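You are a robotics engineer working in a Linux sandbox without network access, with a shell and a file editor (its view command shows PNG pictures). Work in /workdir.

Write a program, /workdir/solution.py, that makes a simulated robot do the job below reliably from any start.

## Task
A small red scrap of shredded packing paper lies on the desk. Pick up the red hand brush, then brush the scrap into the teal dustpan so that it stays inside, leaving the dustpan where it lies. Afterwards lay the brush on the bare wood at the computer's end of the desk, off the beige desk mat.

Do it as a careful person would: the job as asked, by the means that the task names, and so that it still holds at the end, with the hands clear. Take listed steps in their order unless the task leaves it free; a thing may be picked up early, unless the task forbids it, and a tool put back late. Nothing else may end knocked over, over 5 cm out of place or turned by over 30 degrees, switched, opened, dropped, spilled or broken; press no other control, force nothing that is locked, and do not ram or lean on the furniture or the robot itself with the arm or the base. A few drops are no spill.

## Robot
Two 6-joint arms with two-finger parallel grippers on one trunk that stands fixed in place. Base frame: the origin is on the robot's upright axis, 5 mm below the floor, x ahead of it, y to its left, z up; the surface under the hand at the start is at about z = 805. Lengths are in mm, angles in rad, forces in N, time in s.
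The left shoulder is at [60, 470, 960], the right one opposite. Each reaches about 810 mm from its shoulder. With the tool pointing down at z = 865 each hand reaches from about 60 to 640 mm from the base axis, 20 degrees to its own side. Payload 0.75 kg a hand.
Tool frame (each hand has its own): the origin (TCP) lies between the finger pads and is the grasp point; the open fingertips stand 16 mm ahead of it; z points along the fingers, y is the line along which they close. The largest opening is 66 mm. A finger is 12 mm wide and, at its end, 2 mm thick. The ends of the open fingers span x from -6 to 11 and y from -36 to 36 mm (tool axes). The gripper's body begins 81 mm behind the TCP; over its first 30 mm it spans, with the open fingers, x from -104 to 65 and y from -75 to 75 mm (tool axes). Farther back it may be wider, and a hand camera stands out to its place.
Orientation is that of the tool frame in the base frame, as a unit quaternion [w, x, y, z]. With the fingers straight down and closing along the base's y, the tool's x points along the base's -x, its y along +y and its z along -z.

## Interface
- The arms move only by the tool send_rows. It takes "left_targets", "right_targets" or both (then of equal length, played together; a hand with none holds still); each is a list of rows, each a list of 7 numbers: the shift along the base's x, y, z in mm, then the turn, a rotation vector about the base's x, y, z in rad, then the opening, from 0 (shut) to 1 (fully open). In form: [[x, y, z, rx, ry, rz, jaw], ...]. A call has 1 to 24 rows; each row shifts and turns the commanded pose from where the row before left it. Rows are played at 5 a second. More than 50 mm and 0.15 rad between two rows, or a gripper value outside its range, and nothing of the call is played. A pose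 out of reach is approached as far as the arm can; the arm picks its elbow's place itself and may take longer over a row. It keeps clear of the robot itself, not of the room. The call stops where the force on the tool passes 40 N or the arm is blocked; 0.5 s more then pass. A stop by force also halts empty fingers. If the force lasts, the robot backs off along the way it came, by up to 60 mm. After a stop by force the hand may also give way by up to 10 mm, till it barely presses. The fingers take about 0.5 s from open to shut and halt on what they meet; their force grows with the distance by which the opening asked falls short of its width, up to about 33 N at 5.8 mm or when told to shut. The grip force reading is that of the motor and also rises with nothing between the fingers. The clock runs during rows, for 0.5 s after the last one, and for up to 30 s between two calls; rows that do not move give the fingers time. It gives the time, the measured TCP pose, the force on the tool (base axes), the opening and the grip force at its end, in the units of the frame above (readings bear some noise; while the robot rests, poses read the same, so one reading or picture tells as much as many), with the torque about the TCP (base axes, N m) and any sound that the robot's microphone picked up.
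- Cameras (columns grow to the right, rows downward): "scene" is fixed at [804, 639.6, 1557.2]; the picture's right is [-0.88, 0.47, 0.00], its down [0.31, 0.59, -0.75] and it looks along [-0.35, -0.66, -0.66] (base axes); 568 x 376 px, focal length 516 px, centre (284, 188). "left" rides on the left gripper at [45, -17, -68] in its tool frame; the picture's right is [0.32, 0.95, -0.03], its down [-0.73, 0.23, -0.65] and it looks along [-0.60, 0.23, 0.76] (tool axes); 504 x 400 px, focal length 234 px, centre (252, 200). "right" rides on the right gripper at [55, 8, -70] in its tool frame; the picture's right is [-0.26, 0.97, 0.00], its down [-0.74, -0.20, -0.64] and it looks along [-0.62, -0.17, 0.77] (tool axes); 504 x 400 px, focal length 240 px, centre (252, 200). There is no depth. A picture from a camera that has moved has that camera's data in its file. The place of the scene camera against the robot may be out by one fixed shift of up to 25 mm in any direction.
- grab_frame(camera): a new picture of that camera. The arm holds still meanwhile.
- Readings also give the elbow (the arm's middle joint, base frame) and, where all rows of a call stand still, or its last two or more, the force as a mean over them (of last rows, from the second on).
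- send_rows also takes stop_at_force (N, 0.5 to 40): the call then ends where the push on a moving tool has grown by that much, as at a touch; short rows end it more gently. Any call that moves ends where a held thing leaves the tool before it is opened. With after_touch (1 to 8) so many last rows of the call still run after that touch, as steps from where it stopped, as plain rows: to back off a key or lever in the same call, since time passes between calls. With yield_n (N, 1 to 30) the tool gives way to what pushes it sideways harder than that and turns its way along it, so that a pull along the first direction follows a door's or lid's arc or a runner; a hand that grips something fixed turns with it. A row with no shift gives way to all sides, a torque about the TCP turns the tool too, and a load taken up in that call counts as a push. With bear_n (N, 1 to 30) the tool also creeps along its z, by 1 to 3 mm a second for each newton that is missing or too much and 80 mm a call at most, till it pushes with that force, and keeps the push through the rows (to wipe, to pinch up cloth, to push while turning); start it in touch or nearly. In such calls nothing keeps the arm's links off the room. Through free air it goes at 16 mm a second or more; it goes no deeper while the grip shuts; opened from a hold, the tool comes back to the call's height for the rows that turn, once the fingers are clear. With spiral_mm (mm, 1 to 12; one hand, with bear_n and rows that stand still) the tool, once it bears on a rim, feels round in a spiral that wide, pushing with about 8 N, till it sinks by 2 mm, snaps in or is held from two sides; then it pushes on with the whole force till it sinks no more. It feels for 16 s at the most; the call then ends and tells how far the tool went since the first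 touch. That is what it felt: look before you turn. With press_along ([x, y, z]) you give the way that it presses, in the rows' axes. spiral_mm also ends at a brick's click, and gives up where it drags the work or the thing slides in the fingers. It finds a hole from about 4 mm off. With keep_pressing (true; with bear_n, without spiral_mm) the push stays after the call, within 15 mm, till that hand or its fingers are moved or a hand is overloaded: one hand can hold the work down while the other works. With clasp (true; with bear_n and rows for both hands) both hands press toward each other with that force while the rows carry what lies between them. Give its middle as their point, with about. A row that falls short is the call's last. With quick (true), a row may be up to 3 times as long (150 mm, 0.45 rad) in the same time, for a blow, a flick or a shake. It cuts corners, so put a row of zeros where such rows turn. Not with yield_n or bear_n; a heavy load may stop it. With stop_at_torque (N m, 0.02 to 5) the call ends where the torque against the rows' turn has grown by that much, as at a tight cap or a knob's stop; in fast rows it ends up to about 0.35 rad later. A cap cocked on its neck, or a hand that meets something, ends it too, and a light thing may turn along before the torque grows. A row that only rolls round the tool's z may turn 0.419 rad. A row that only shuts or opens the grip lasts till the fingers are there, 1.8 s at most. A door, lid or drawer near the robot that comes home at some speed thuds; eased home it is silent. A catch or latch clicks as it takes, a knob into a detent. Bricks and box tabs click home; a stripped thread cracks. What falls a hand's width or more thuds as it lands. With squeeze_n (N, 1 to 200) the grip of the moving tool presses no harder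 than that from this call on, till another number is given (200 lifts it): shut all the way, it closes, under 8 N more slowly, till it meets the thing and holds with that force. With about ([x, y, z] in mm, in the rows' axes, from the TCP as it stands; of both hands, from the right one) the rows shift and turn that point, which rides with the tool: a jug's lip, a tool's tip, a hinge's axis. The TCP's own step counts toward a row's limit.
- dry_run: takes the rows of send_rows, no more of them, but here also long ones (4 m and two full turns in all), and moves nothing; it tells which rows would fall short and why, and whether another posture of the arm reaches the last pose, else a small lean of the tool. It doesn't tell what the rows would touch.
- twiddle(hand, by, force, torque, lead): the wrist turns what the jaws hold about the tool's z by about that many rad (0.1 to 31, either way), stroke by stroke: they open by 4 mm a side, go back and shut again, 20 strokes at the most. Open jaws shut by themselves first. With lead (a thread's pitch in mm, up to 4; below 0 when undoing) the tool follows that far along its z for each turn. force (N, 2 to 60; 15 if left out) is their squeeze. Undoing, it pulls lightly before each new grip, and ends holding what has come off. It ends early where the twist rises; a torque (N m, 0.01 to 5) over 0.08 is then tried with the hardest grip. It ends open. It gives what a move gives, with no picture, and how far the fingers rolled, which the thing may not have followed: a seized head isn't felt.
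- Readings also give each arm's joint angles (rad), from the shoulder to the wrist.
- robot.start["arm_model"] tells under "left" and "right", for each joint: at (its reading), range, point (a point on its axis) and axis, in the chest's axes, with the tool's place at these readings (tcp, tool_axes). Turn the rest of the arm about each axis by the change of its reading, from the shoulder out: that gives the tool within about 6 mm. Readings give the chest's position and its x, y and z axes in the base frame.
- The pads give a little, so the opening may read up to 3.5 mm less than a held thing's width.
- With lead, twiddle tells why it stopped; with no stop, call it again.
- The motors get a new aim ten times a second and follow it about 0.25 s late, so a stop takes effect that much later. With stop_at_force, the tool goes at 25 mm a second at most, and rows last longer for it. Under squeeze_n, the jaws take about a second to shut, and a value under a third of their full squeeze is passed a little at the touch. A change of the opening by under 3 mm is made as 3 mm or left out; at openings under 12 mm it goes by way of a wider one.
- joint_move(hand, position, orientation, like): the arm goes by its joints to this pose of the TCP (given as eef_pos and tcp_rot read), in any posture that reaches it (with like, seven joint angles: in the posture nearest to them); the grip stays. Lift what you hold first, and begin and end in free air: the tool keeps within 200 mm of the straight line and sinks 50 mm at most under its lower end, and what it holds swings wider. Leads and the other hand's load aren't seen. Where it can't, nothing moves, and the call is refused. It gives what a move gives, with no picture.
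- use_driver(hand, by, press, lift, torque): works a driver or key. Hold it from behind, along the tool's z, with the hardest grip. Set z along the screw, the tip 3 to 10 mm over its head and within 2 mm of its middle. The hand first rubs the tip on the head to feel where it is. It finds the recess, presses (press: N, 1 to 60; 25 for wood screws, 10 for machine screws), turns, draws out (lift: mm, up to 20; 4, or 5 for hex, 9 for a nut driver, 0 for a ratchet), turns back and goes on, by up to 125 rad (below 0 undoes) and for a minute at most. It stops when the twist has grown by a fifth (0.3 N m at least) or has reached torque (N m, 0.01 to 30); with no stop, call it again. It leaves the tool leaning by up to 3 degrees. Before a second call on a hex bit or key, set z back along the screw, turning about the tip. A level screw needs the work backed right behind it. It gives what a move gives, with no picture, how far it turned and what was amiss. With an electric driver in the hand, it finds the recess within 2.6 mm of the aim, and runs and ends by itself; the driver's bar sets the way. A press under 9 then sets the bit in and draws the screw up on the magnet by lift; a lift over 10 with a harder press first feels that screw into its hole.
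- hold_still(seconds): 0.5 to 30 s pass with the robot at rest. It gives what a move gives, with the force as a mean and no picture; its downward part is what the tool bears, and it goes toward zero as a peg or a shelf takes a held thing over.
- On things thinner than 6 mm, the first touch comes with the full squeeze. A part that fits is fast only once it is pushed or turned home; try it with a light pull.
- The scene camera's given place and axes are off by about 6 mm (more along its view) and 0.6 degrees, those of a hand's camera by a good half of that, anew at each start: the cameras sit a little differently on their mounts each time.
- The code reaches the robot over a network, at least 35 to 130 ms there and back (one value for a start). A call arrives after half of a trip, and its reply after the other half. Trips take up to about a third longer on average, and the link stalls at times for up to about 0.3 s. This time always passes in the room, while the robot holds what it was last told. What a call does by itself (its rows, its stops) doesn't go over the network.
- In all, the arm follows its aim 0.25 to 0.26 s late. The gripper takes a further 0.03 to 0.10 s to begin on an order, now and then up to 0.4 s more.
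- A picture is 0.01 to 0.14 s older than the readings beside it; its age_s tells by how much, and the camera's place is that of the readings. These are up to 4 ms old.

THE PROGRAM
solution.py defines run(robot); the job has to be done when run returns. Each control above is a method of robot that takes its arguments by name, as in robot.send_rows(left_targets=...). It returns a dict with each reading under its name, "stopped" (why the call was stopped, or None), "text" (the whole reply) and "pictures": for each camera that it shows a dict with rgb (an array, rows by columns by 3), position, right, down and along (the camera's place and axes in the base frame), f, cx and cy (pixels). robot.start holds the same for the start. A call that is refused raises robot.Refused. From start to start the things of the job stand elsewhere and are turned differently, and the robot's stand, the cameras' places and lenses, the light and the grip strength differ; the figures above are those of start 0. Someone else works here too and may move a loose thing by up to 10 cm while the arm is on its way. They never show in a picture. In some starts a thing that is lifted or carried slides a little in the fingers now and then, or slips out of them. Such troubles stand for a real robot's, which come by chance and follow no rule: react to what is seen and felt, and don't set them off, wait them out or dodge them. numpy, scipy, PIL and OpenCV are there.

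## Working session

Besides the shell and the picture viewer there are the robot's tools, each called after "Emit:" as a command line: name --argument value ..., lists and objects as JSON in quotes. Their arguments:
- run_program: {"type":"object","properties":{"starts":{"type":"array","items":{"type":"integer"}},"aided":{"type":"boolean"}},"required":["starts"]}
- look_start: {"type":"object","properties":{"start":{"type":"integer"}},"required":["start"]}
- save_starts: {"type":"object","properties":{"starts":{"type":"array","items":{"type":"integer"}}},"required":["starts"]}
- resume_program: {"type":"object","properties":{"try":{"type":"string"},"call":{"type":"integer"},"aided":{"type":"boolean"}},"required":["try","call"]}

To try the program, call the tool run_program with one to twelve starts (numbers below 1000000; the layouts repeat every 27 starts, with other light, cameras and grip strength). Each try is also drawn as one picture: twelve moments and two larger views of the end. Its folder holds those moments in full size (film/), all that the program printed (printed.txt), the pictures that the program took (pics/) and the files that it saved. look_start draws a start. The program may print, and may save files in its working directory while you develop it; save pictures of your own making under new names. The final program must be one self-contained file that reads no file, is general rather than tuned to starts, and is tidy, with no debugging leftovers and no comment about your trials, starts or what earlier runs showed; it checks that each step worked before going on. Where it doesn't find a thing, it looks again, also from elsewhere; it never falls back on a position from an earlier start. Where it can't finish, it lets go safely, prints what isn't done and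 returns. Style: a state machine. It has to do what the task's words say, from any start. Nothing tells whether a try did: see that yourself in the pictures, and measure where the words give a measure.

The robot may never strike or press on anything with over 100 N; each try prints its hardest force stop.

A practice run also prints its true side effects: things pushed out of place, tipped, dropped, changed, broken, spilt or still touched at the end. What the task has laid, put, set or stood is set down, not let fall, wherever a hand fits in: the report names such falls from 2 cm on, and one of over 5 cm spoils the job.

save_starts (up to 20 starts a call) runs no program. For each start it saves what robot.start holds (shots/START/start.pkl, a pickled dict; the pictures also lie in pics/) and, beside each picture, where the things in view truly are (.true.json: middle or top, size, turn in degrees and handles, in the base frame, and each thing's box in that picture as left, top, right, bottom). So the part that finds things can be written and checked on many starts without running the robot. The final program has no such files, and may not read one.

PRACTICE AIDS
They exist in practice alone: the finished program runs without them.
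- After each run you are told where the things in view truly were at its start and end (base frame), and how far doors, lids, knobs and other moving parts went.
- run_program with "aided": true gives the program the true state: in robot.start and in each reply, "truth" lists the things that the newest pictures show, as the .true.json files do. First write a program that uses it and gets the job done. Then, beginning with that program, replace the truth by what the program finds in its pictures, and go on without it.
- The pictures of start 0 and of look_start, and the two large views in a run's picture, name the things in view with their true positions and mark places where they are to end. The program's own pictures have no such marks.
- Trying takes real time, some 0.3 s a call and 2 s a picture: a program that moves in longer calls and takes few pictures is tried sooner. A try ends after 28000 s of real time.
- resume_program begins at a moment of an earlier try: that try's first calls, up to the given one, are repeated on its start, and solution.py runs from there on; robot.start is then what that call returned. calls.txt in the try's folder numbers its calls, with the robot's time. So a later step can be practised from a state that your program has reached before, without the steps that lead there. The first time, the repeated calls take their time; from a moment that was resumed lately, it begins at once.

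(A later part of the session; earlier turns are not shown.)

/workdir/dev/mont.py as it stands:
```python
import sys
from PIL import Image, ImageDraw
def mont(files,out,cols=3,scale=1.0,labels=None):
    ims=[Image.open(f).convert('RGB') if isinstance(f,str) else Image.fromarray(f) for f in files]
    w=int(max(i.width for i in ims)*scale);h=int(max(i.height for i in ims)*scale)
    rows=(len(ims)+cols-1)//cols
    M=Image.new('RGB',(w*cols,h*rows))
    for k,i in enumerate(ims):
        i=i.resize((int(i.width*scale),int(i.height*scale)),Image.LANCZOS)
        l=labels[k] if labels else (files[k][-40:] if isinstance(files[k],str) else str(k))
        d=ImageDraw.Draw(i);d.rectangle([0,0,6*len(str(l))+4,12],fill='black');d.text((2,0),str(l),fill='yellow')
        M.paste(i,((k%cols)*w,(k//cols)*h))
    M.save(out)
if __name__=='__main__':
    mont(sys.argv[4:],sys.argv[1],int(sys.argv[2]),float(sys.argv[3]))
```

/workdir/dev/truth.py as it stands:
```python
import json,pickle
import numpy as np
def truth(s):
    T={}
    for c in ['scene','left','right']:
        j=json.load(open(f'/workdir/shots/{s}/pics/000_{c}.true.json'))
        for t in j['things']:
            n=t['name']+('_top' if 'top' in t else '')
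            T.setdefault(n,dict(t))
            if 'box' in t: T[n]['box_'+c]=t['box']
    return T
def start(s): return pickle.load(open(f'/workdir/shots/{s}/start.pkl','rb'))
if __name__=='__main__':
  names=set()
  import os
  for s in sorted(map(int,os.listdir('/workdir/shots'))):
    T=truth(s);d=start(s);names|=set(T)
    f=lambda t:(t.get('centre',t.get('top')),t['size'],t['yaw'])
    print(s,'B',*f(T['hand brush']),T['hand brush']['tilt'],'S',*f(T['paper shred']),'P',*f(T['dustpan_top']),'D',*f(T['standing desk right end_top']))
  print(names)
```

View /workdir/dev/m2.png

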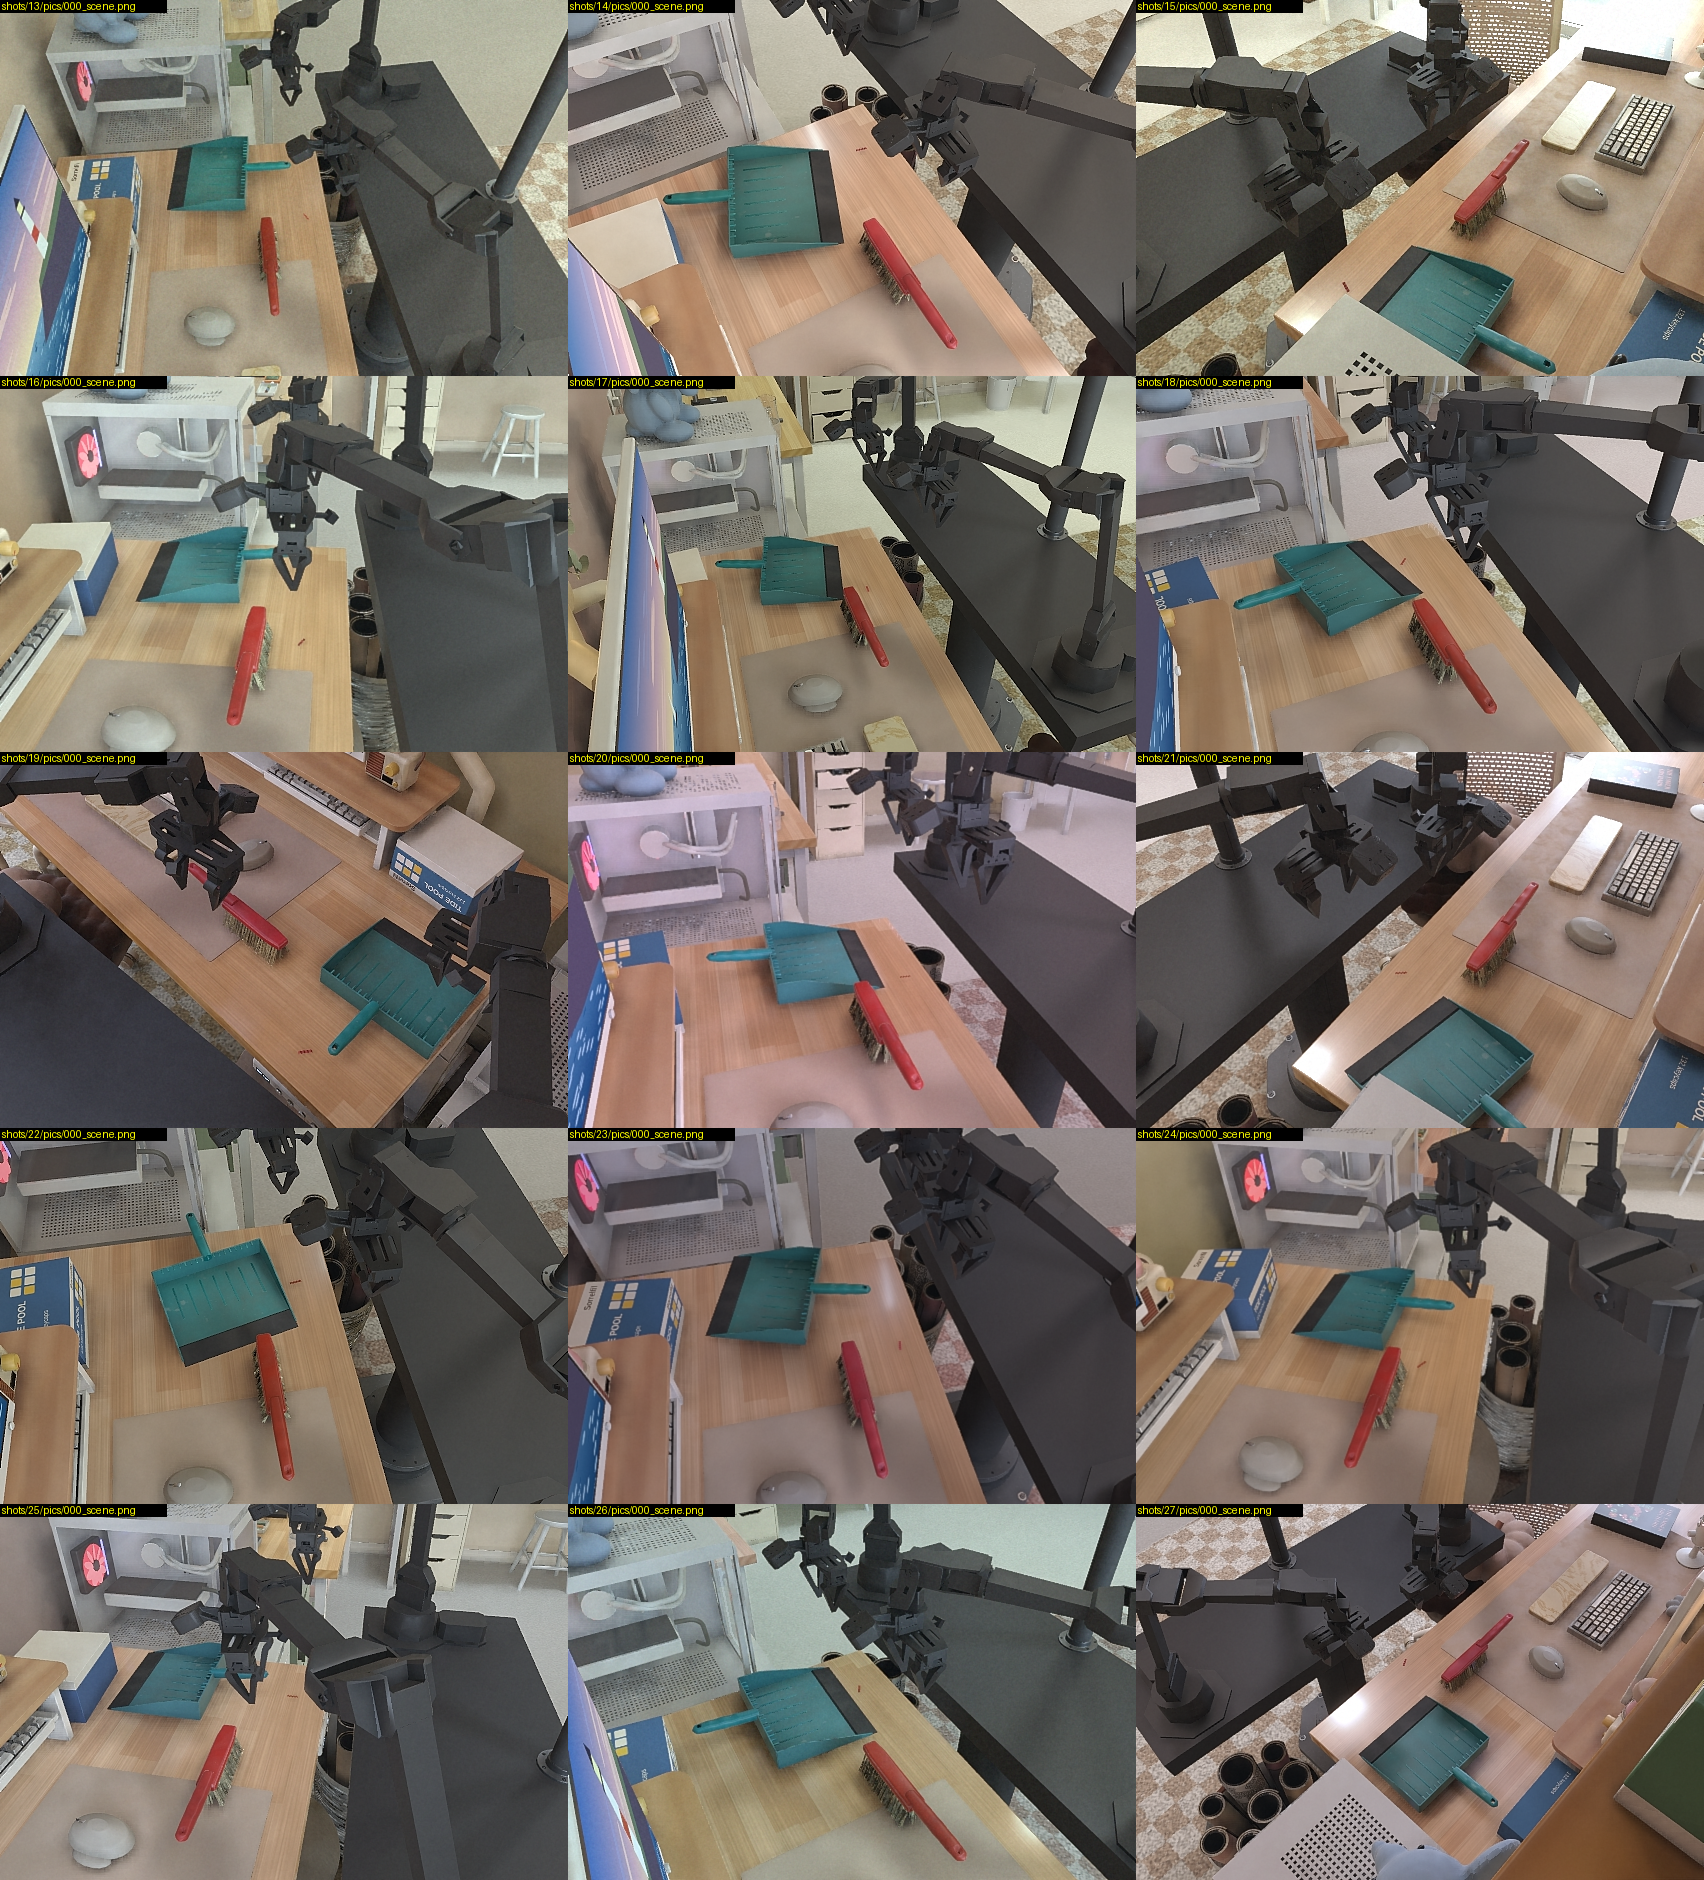

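```bash
cd /workdir; cat > dev/rect.py <<'E'
import sys;sys.path.insert(0,'/workdir/dev')
from truth import *
from mont import mont
import cv2
def proj(p,P):
    d=np.asarray(P,float)-p['position']
    z=d@p['along']
    return np.stack([p['cx']+p['f']*(d@p['right'])/z,p['cy']+p['f']*(d@p['down'])/z],-1)
def top(s,cam='scene'):
    T=truth(s);d=start(s);p=d['pictures'][cam]
    D=T['standing desk right end_top'];a=np.radians(D['yaw']+90);o=np.array(D['top'])
    ex=np.array([np.cos(a),np.sin(a),0]);ey=np.array([-np.sin(a),np.cos(a),0])
    X,Y=np.meshgrid(np.arange(450,-350,-1.),np.arange(500,-300,-1.),indexing='ij')
    P=o+X[...,None]*ex+Y[...,None]*ey
    uv=proj(p,P).astype(np.float32)-.5
    im=cv2.remap(p['rgb'],uv[...,0],uv[...,1],cv2.INTER_CUBIC)
    for x in range(-300,451,100):
        for y in range(-300,501,100):
            cv2.circle(im,(500-y,450-x),2,(255,255,0) if (x,y)!=(0,0) else (255,0,0),-1)
    cv2.rectangle(im,(500-170,450-220),(500+170,450+220),(0,255,0),1)
    for n in ['dustpan','dustpan_top','paper shred','hand brush','mouse']:
        if n not in T: continue
        t=T[n];c=np.array(t.get('centre',t.get('top')))-o;b=np.radians(t['yaw'])
        u=np.array([np.cos(b),np.sin(b),0])*t['size'][0]/2;v=np.array([-np.sin(b),np.cos(b),0])*t['size'][1]/2
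        Q=np.array([c+u+v,c+u-v,c-u-v,c-u+v]);Q=np.stack([500-Q@ey,450-Q@ex],1)
        cv2.polylines(im,[Q.round().astype(np.int32)],True,(255,0,255),1)
    return im
if __name__=='__main__':
    ss=list(map(int,sys.argv[1:]))
    mont([top(s) for s in ss],'/workdir/dev/m.png',2,1,ss)
E
python3 dev/rect.py 19 25 2 3
python3 - <<'E'
import sys;sys.path.insert(0,'/workdir/dev')
from truth import *
for s in range(27):
    T=truth(s);d=start(s)
    D=T['standing desk right end_top'];a=np.radians(D['yaw']+90);o=np.array(D['top'])
    R=np.array([[np.cos(a),np.sin(a),0],[-np.sin(a),np.cos(a),0],[0,0,1]])
    g=lambda n:((R@(np.array(T[n].get('centre',T[n].get('top')))-o)).round().astype(int).tolist(),int((T[n]['yaw']-D['yaw']-90+180)%360-180)) if n in T else None
    print(s,g('hand brush'),g('paper shred'),g('dustpan_top'),g('mouse'),d['pictures']['scene']['position'].round(),d['pictures']['scene']['f'])
E
```

```text
0 ([-88, 262, 42], -90) ([-230, 117, 2], 117) ([15, -47, 5], 178) ([64, 381, 23], -102) [ 804.  640. 1557.] 516.5
1 ([-89, 261, 42], -90) ([-209, 20, 2], -60) ([-11, -58, 5], 168) None [ 722.  809. 1410.] 516.5
2 ([-88, 261, 42], -90) ([-226, 60, 1], 36) ([15, -34, 5], -1) ([64, 381, 23], -102) [ 569. -614. 1566.] 516.5
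3 ([-90, 260, 42], -90) ([-204, 0, 1], -7) ([67, -81, 5], -4) ([62, 381, 23], -102) [ 700.  566. 1635.] 493.3
4 ([-88, 261, 42], -90) ([-167, 19, 2], 163) ([6, -46, 5], -168) ([63, 382, 23], -102) [ 733.  728. 1474.] 516.5
5 ([-89, 261, 42], -90) ([-204, 157, 2], 78) ([11, -45, 5], 177) ([63, 381, 23], -102) [ 585.  836. 1880.] 516.5
6 ([-89, 262, 42], -90) ([-211, 90, 1], 124) ([11, -39, 5], -176) ([64, 381, 23], -102) [ 585.  676. 1507.] 516.5
7 ([-88, 262, 42], -90) ([-190, 8, 2], 134) ([26, -40, 6], -178) ([65, 382, 23], -102) [ 651.  716. 1612.] 516.5
8 ([-87, 261, 42], -90) ([-155, -40, 1], -154) ([33, -64, 5], 170) ([65, 381, 23], -102) [ 829. -551. 1517.] 516.5
9 ([-87, 262, 42], -90) ([-190, -59, 2], 120) ([13, -50, 5], -172) None [ 669.  661. 1612.] 501.5
10 ([-91, 261, 41], -90) ([-134, 125, 1], -117) ([18, -33, 5], 173) ([60, 382, 23], -102) [ 599.  589. 1639.] 516.5
11 ([-90, 261, 42], -90) ([-129, -95, 2], 42) ([19, -44, 6], 100) ([62, 382, 23], -102) [ 708.  530. 1608.] 516.5
12 ([-90, 261, 42], -90) ([-187, 22, 2], -21) ([14, -33, 5], 102) ([61, 381, 23], -102) [ 450.  660. 1611.] 499.7
13 ([-91, 261, 42], -90) ([-200, 82, 2], -61) ([33, -83, 5], -5) ([60, 382, 23], -102) [ 528.  786. 1898.] 516.5
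14 ([-89, 260, 41], -90) ([-187, -82, 1], -12) ([45, -46, 5], 161) ([63, 381, 23], -102) [ 704.  492. 1682.] 513.6
15 ([-88, 262, 41], -90) ([-195, -92, 1], -26) ([-22, -63, 5], -180) ([65, 381, 23], -102) [ 819. -511. 1543.] 516.5
16 ([-91, 261, 41], -90) ([-172, 144, 1], 60) ([52, -83, 5], 3) ([60, 382, 23], -102) [ 348.  739. 1428.] 509.3
17 ([-88, 261, 42], -90) ([-157, 77, 1], -94) ([21, -46, 5], 168) None [ 758. 1001. 1714.] 516.5
18 ([-90, 261, 42], -90) ([-134, -80, 2], -132) ([25, -48, 5], -166) ([62, 382, 23], -102) [ 624.  808. 1460.] 516.5
19 ([-90, 260, 42], -90) ([-200, -45, 2], -38) ([16, -80, 5], 3) ([62, 381, 23], -102) [ -52. -384. 1654.] 516.5
20 ([-92, 260, 42], -90) ([-210, 48, 1], 174) ([-27, -53, 5], 179) ([58, 382, 23], -102) [ 663.  808. 1414.] 516.5
21 ([-91, 260, 42], -90) ([-222, 70, 2], -141) ([-18, -79, 6], 167) ([59, 382, 23], -102) [ 737. -548. 1599.] 516.5
22 ([-89, 261, 42], -90) ([-182, -33, 2], -174) ([-20, -23, 5], 103) None [ 513.  522. 1697.] 514.6
23 ([-92, 260, 42], -90) ([-204, 109, 1], 78) ([30, -74, 5], -18) None [ 583.  575. 1645.] 494.2
24 ([-91, 259, 42], -90) ([-140, 97, 1], -124) ([23, -55, 5], -4) ([60, 381, 23], -102) [ 240.  780. 1497.] 491.1
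25 ([-89, 261, 42], -90) ([-183, -71, 2], -1) ([81, -75, 5], 0) ([64, 381, 23], -102) [ 201.  722. 1482.] 496.4
26 ([-90, 260, 42], -90) ([-183, -82, 1], -120) ([-21, -70, 5], 178) ([62, 381, 23], -102) [ 746.  644. 1555.] 516.5
```

View /workdir/dev/m.png

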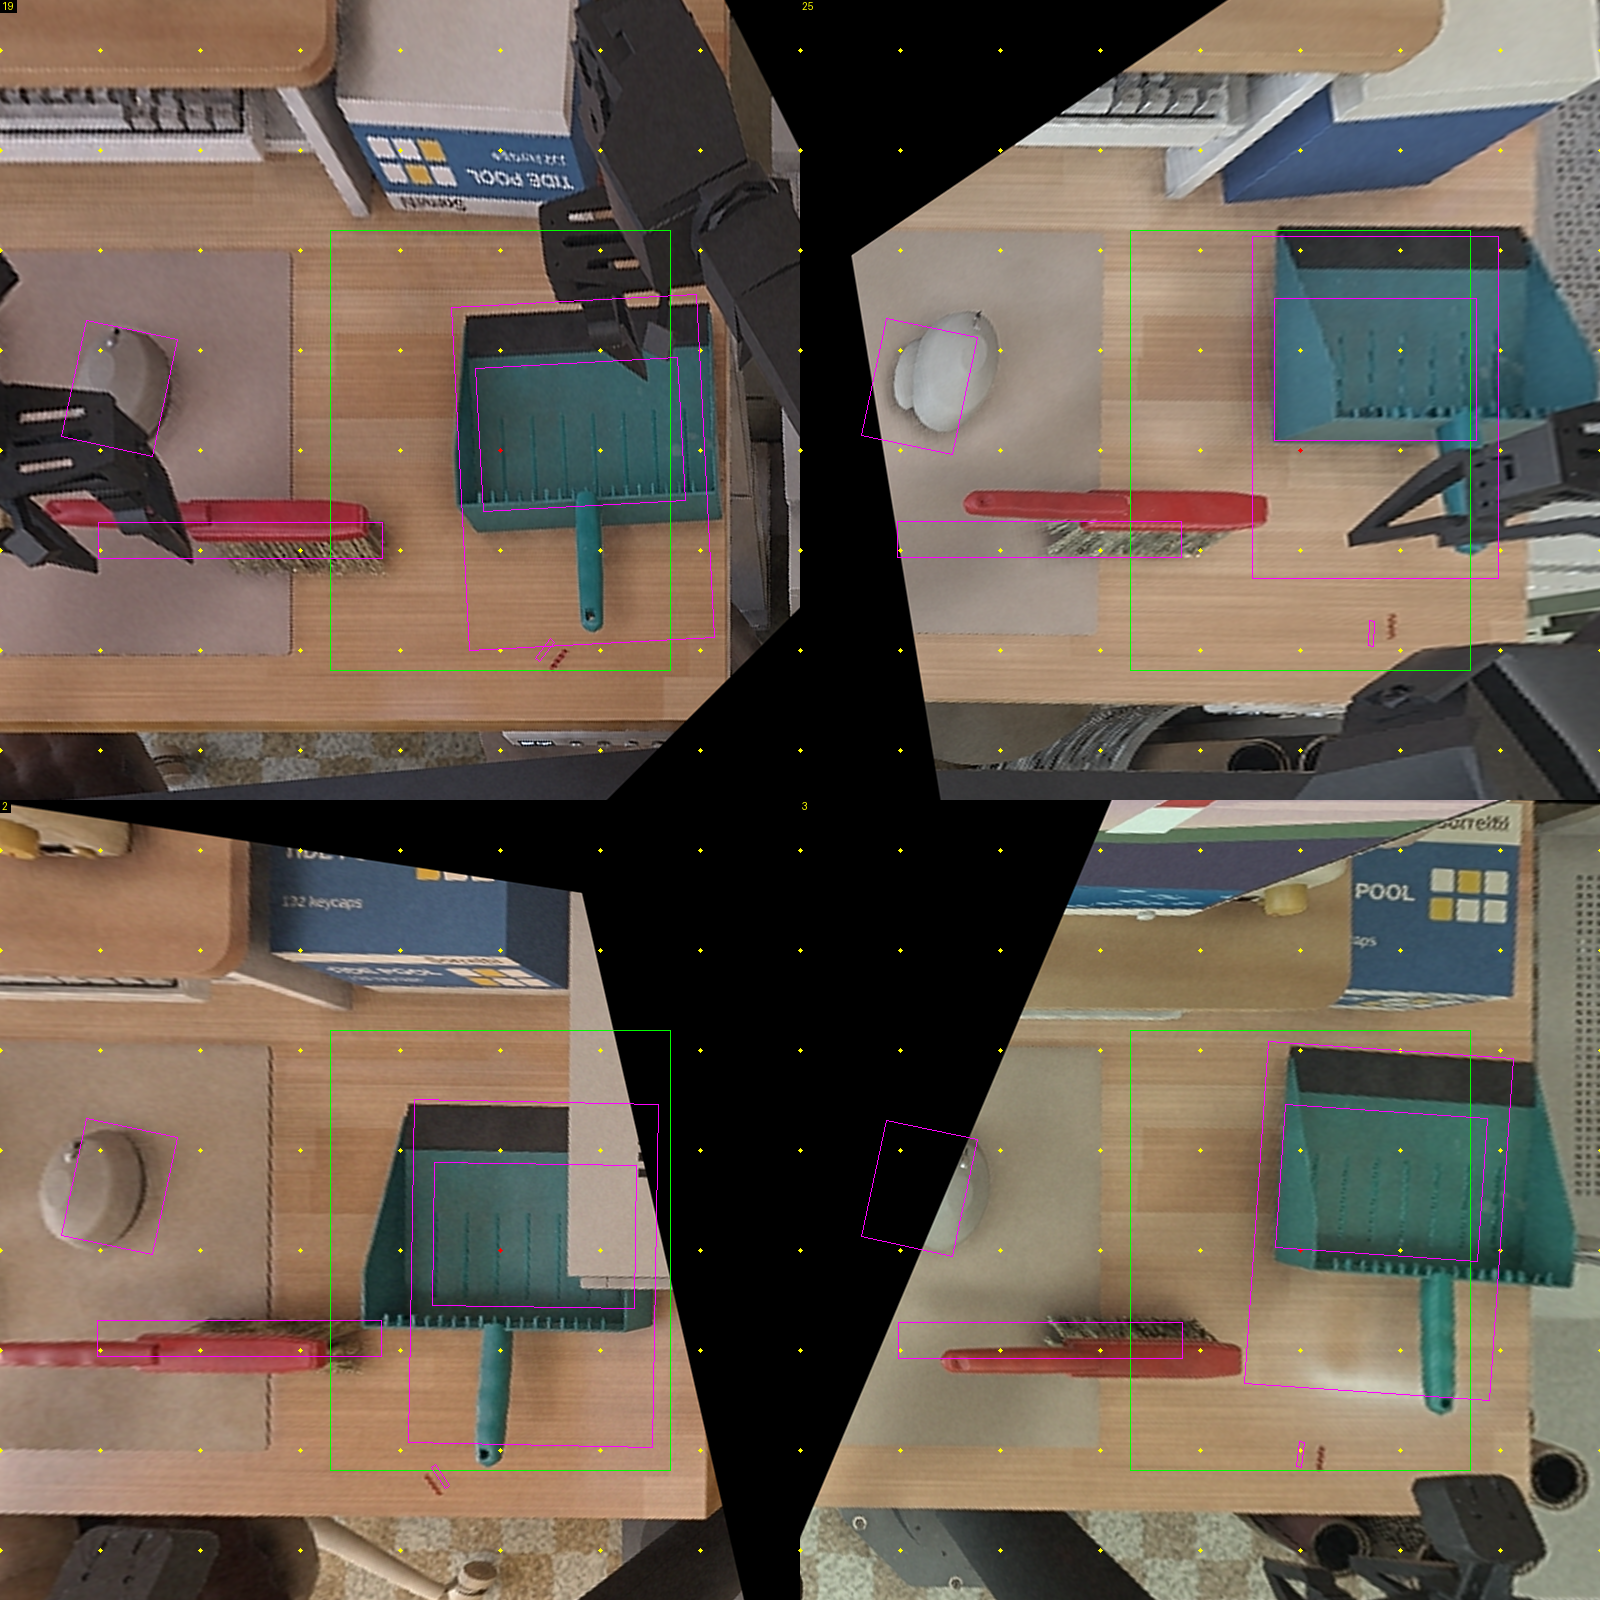

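```bash
cd /workdir
cat > dev/xlib.py <<'E'
import numpy as np, pickle, time, os
from scipy.spatial.transform import Rotation as Rot
np.set_printoptions(precision=1,suppress=True,linewidth=200)
def q2R(q): return Rot.from_quat([q[1],q[2],q[3],q[0]]).as_matrix()
def Rz(a): return Rot.from_rotvec([0,0,a]).as_matrix()
def Ry(a): return Rot.from_rotvec([0,a,0]).as_matrix()
def Rx(a): return Rot.from_rotvec([a,0,0]).as_matrix()
DOWN=np.diag([-1.,1,-1])
rad=np.radians
class X:
    def __init__(s,robot):
        s.r=robot;s.last=robot.start;s.log=[];s.T={}
        s.cp={h:np.array(s.last[h+'_eef_pos']) for h in('left','right')}
        s.cR={h:q2R(s.last[h+'_tcp_rot']) for h in('left','right')}
        s.jaw={h:1.0 if s.last[h+'_grip_width']>55 else 0.0 for h in('left','right')}
        s.note(s.last,'start')
    def note(s,o,tag):
        if 'left_eef_pos' in o: s.last=o
        tr=o.get('truth') or []
        if isinstance(tr,dict): tr=tr['things']
        for t in tr: s.T[t['name']+('_top' if 'top' in t else '')]=t
        d={k:v for k,v in o.items() if k!='pictures'}
        d['tag']=tag;d['cp']=dict(s.cp);d['cR']=dict(s.cR)
        s.log.append(d);return d
    def pos(s,h): return np.array(s.last[h+'_eef_pos'])
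    def R(s,h): return q2R(s.last[h+'_tcp_rot'])
    def F(s,h): return np.array(s.last[h+'_contact_force'])
    def go(s,h,p=None,R=None,jaw=None,step=30,turn=.12,hold=0,tag='',**kw):
        p=s.cp[h] if p is None else np.array(p,float);R=s.cR[h] if R is None else R
        if jaw is not None: s.jaw[h]=jaw
        d=p-s.cp[h];w=Rot.from_matrix(R@s.cR[h].T).as_rotvec()
        n=int(max(1,np.ceil(np.linalg.norm(d)/step),np.ceil(np.linalg.norm(w)/turn)))
        rows=[[*map(float,d/n),*map(float,w/n),s.jaw[h]]]*n+[[0,0,0,0,0,0,s.jaw[h]]]*hold
        s.cp[h]=p;s.cR[h]=R
        for i in range(0,len(rows),24):
            o=s.r.send_rows(**{h+'_targets':rows[i:i+24]},**kw);s.note(o,tag)
            if o['stopped']:
                print('STOP',o['stopped']);break
        return o
    def show(s,h,tag=''):
        e=Rot.from_matrix(s.R(h)@s.cR[h].T).as_rotvec()
        print(tag,'t',s.last['t'],'pos',s.pos(h),'err',s.pos(h)-s.cp[h],'rot',np.degrees(e),'F',s.F(h),'M',s.last[h+'_wrist_torque'],'w',s.last[h+'_grip_width'],s.last[h+'_finger_force'])
    def th(s,*names):
        for n in names:
            t=s.T.get(n)
            if t: print('    ',n,t['centre'],'yaw',t['yaw'],'tilt',t['tilt'],t['foot_top_z'],t.get('handles',''),t['size'])
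    def pic(s,c,tag=''):
        o=s.r.grab_frame(camera=c);d=s.note(o,tag);d['pic']=dict(o['pictures'][c]);d['cam']=c;return d['pic']
    def save(s): pickle.dump(s.log,open('log.pkl','wb'))
E
cat > dev/e1.py <<'E'
def run(robot):
    x=X(robot);print(os.getcwd(),os.path.exists('/workdir/dev'))
    B=x.T['hand brush'];c=np.array(B['centre']);a=rad(B['yaw']);u=np.array([np.cos(a),np.sin(a),0])
    t=time.time()
    o=x.go('left',x.cp['left']+[0,100,0]);print(time.time()-t,o['text'],list(o),list(o['pictures']));x.show('left')
    for i in range(3):
        x.go('left');x.show('left','zero')
    o=robot.grab_frame(camera='left');print(o['text'],list(o))
    o=robot.dry_run(left_targets=[[500,-300,-100,0,0,0,1]]);print(o['text'],list(o))
    g=c-u*10;g[2]=872
    R=Rz(a)@DOWN
    x.go('left',g+[0,0,120],R);x.show('left');x.pic('left');x.pic('scene')
    x.go('left',g+[0,0,50],R);x.show('left');x.pic('left')
    x.go('right',[330,-20,900],Rz(rad(50))@Ry(rad(-20))@DOWN);x.show('right');x.pic('right')
    x.go('left',g,R,step=10);x.show('left');x.pic('left');x.pic('right');x.th('hand brush')
    x.go('left',jaw=0,hold=3);x.show('left');x.pic('left');x.pic('right');x.th('hand brush')
    x.go('left',g+[0,0,50],step=10);x.show('left');x.pic('left');x.pic('right');x.pic('scene');x.th('hand brush')
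    x.save()
E
cat dev/xlib.py dev/e1.py > solution.py
```

```text
(no output)
```

Emit:
run_program --starts '[0]' --aided true

```text
start 0: the program ran to its end; ended at 16 s after 23 calls; force stops 0; side effects: hand brush is still touched; picture: runs/004_start0/film.png
truly, at the start (base frame, mm): hand brush middle [453.0, 196.0, 847.0], turned -85.0 degrees; paper shred middle [324.0, 40.0, 807.0], turned 122.0 degrees; dustpan top [582.0, -103.0, 810.0], turned -177.0 degrees; standing desk right end top [563.0, -57.0, 805.0], turned -85.0 degrees; desk down button middle [303.0, -152.0, 742.0], slid to -0.0 (shut 0.0, open 2.0); desk up button middle [301.0, -123.0, 742.0], slid to -0.0 (shut 0.0, open 2.0); desk sitting height button middle [306.0, -181.0, 742.0], slid to -0.0 (shut 0.0, open 2.0); desk standing height button middle [308.0, -210.0, 742.0], slid to -0.0 (shut 0.0, open 2.0); dustpan middle [620.0, -101.0, 837.0], turned -177.0 degrees; mouse middle [594.0, 328.0, 828.0], turned -97.0 degrees; computer glass door middle [590.0, -445.0, 930.0], turned to 0.0 degrees (shut 0.0, open 100.0)
truly, at the end (base frame, mm): hand brush middle [447.0, 200.0, 867.0], turned -86.0 degrees; paper shred middle [324.0, 40.0, 807.0], turned 122.0 degrees; dustpan top [582.0, -103.0, 810.0], turned -177.0 degrees; standing desk right end top [563.0, -57.0, 805.0], turned -85.0 degrees; mouse middle [594.0, 328.0, 828.0], turned -97.0 degrees; dustpan middle [620.0, -101.0, 837.0], turned -177.0 degrees; spare keyboard middle [814.0, 314.0, 895.0], turned -85.0 degrees; wrist rest middle [456.0, 591.0, 817.0], turned -83.0 degrees; monitor power button middle [826.0, 265.0, 1017.0], slid to -0.0 (shut 0.0, open 2.0); desk mat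 middle [515.0, 601.0, 807.0], turned -85.0 degrees; mini radio tuning dial middle [847.0, 162.0, 1016.0], turned to 0.0 degrees (shut 0.0, open 270.0); mini radio power button middle [856.0, 152.0, 982.0], slid to -0.0 (shut 0.0, open 2.0); desk keyboard space key middle [556.0, 615.0, 835.0], slid to -0.0 (shut 0.0, open 4.0); desk keyboard middle [595.0, 608.0, 817.0], turned -83.0 degrees; mini radio middle [885.0, 190.0, 1001.0], turned -85.0 degrees
truly, parts that move: desk down button slides from 0 (shut) to 2 (open) mm: -0 at the start, -0 to -0 on the way, -0 at the end; desk up button slides from 0 (shut) to 2 (open) mm: -0 at the start, -0 to -0 on the way, -0 at the end; desk sitting height button slides from 0 (shut) to 2 (open) mm: -0 at the start, -0 to -0 on the way, -0 at the end; desk standing height button slides from 0 (shut) to 2 (open) mm: -0 at the start, -0 to -0 on the way, -0 at the end; computer glass door turns from 0 (shut) to 100 (open) degrees: 0 at the start, 0 to 0 on the way, 0 at the end; desk keyboard menu key slides from 0 (shut) to 4 (open) mm: -0 at the start, -0 to -0 on the way, -0 at the end; desk keyboard second shift key slides from 0 (shut) to 4 (open) mm: -0 at the start, -0 to -0 on the way, -0 at the end; desk keyboard slash key slides from 0 (shut) to 4 (open) mm: -0 at the start, -0 to -0 on the way, -0 at the end
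239.8]
left joints allow a turn about the tool's z of: [3.665, -2.269]
chest position: [0.0, -0.1, 960.1]
chest axes: [[1.0, 0.0, 0.0], [0.0, 1.0, 0.0], [0.0, 0.0, 1.0]] ['stopped', 'text', 't', 'left_eef_pos', 'left_tcp_rot', 'left_contact_force', 'left_wrist_torque', 'left_grip_width', 'left_finger_force', 'left_joint angles', 'left_elbow', 'right_eef_pos', 'right_tcp_rot', 'right_contact_force', 'right_wrist_torque', 'right_grip_width', 'right_finger_force', 'right_joint angles', 'right_elbow', "left joints allow a turn about the tool's z of", 'chest position', 'chest axes', 'truth', 'pictures'] []
 t 1.4 pos [ 331.7  224.8 1016.5] err [ 0.8 -1.1 -2.6] rot [0.7 0.8 0. ] F [ 12.4 -13.5   3.8] M [0.31, 0.25, 0.0] w 65.9 0.0
zero t 2.1 pos [ 331.5  225.8 1016. ] err [ 0.6 -0.1 -3.1] rot [0.6 0.8 0.1] F [ 12.7 -12.2   4.4] M [0.33, 0.24, 0.02] w 65.9 0.1
zero t 2.9 pos [ 331.5  225.8 1016. ] err [ 0.6 -0.1 -3.1] rot [0.6 0.8 0.1] F [ 12.5 -12.    4. ] M [0.35, 0.23, 0.04] w 65.9 0.1
zero t 3.6 pos [ 331.5  225.8 1016. ] err [ 0.6 -0.1 -3.1] rot [0.6 0.8 0.1] F [ 12.6 -12.1   5.3] M [0.31, 0.26, 0.02] w 65.9 0.1
taken ['stopped', 'text', 'taken', 'truth', 'pictures']
left hand would fall short: row 1 (row 1: the arm is stretched; short by 388.0 mm and 0.0 rad; no clear posture reaches the last pose from here) ['stopped', 'text', 'left hand would fall short', 'truth', 'pictures']
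 t 6.9 pos [448.3 206.3 995. ] err [-3.8  0.3  3. ] rot [-0.3  1.5  0.2] F [-17.3  10.8  -6.9] M [-0.3, -0.27, 0.06] w 65.9 0.0
 t 8.2 pos [452.1 205.8 932. ] err [-0.  -0.2 10. ] rot [-0.5  1.2  0.1] F [ 2.8 -2.   6.6] M [0.13, 0.35, 0.05] w 65.9 0.1
 t 10.4 pos [331.1 -22.5 907. ] err [ 1.1 -2.5  7. ] rot [ 0.6  0.5 -0.4] F [1.4 1.8 6. ] M [-0.27, 0.08, -0.02] w 65.9 0.0
 t 12.0 pos [451.3 206.5 880.3] err [-0.8  0.5  8.3] rot [-0.5  1.2  0.2] F [ 3.2 -2.3  6.5] M [0.18, 0.36, 0.03] w 65.9 0.0
     hand brush [453.0, 196.0, 847.0] yaw -85.0 tilt 0 [808.0, 886.0] [[446.0, 280.0, 871.0]] [284.0, 36.0, 78.0]
 t 13.7 pos [451.4 206.5 879.8] err [-0.7  0.5  7.8] rot [-0.5  1.1  0.2] F [ 4.  -2.   6.7] M [0.16, 0.37, 0.01] w 35.6 33.3
     hand brush [454.0, 196.0, 847.0] yaw -86.0 tilt 0 [808.0, 886.0] [[448.0, 280.0, 871.0]] [284.0, 36.0, 78.0]
 t 15.3 pos [445.4 209.4 900.4] err [ -6.7   3.4 -21.6] rot [1.3 3.8 0. ] F [ -0.3  -0.8 -11.6] M [-0.07, -0.35, 0.02] w 35.6 32.9
     hand brush [447.0, 200.0, 867.0] yaw -86.0 tilt 3 [823.0, 911.0] [[442.0, 283.0, 894.0]] [284.0, 36.0, 78.0]
```

```bash
cd /workdir; ls -R runs/004_start0 | head -70; head -c 1500 runs/004_start0/printed.txt; cat runs/004_start0/calls.txt | cut -c1-150; python3 dev/mont.py dev/m.png 3 1.2 $(ls runs/004_start0/pics/*.png | tail -n +5 | head -12)
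```

```text
runs/004_start0:
calls.txt
film
film.png
log.pkl
pics
printed.txt
solution.py

runs/004_start0/film:
00_0s.png
01_0s.png
02_7s.png
03_7s.png
04_7s.png
05_7s.png
06_12s.png
07_12s.png
08_15s.png
09_15s.png
10_16s.png
11_16s.png

runs/004_start0/pics:
000_left.json
000_left.png
000_right.json
000_right.png
000_scene.json
000_scene.png
005_left.json
005_left.png
009_left.json
009_left.png
010_scene.json
010_scene.png
012_left.json
012_left.png
014_right.json
014_right.png
016_left.json
016_left.png
018_right.json
018_right.png
020_left.json
020_left.png
021_right.json
021_right.png
023_left.json
023_left.png
024_right.json
024_right.png
025_scene.json
025_scene.png
/workdir/runs/004_start0 True
1.6899778842926025 t: 1.4
left_eef_pos: [331.7, 224.8, 1016.5]
left_tcp_rot: [-0.011, 0.001, 1.0, 0.011]
left_contact_force: [12.4, -13.5, 3.8]
left_wrist_torque: [0.31, 0.25, 0.0]
left_grip_width: 65.9
left_finger_force: 0.0
left_joint angles: [0.733, 0.051, 0.0, 1.655, 0.0, 1.466, 0.731]
left_elbow: [116.0, 420.0, 1256.9]
right_eef_pos: [323.7, -143.2, 1019.4]
right_tcp_rot: [-0.006, 0.0, 1.0, -0.005]
right_contact_force: [-7.1, -8.4, -5.9]
right_wrist_torque: [0.19, -0.32, 0.02]
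right_grip_width: 65.9
right_finger_force: 0.1
right_joint angles: [0.89, 0.22, 0.0, 1.419, 0.003, 1.518, 0.89]
right_elbow: [137.9, -374.1, 1239.8]
left joints allow a turn about the tool's z of: [3.665, -2.269]
chest position: [0.0, -0.1, 960.1]
chest axes: [[1.0, 0.0, 0.0], [0.0, 1.0, 0.0], [0.0, 0.0, 1.0]] ['stopped', 'text', 't', 'left_eef_pos', 'left_tcp_rot', 'left_contact_force', 'left_wrist_torque', 'left_grip_width', 'left_finger_force', 'left_joint angles', 'left_elbow', 'right_eef_pos', 'right_tcp_rot', 'right_contact_force', 'right_wrist_torque', 'right_grip_width', 'right_finger_force', 'right_joint angles', 'right_elbow', "left joints allow a turn about the tool's z of", 'chest position', 'chest axes', 'truth', 'pictures'] []
 t 1.4 pos [ 331.7  224.8 1016.5] err [ 0.8 -1.1 -2.6] rot [0.7 0.8 0. ] F [ 12.4 -13.5   3.8] M [0.31, 0.25, 0.0] w 65.9 0.0
zero t 2.1 pos [ 331.5  225.8 1016. ] err [ 0.6 -0.1 -3.1] rot [0.6 0.8 0.1] F [ 12.7 -12.2   4.4] M [0.331 1.4 s send_rows
2 2.1 s send_rows
3 2.9 s send_rows
4 3.6 s send_rows
5 3.7 s grab_frame
6 3.8 s dry_run
7 6.9 s send_rows
8 7.0 s grab_frame
9 7.0 s grab_frame
10 8.2 s send_rows
11 8.2 s grab_frame
12 10.4 s send_rows
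13 10.4 s grab_frame
14 12.0 s send_rows
15 12.1 s grab_frame
16 12.1 s grab_frame
17 13.7 s send_rows
18 13.7 s grab_frame
19 13.8 s grab_frame
20 15.3 s send_rows
21 15.4 s grab_frame
22 15.4 s grab_frame
23 15.5 s grab_frame
```

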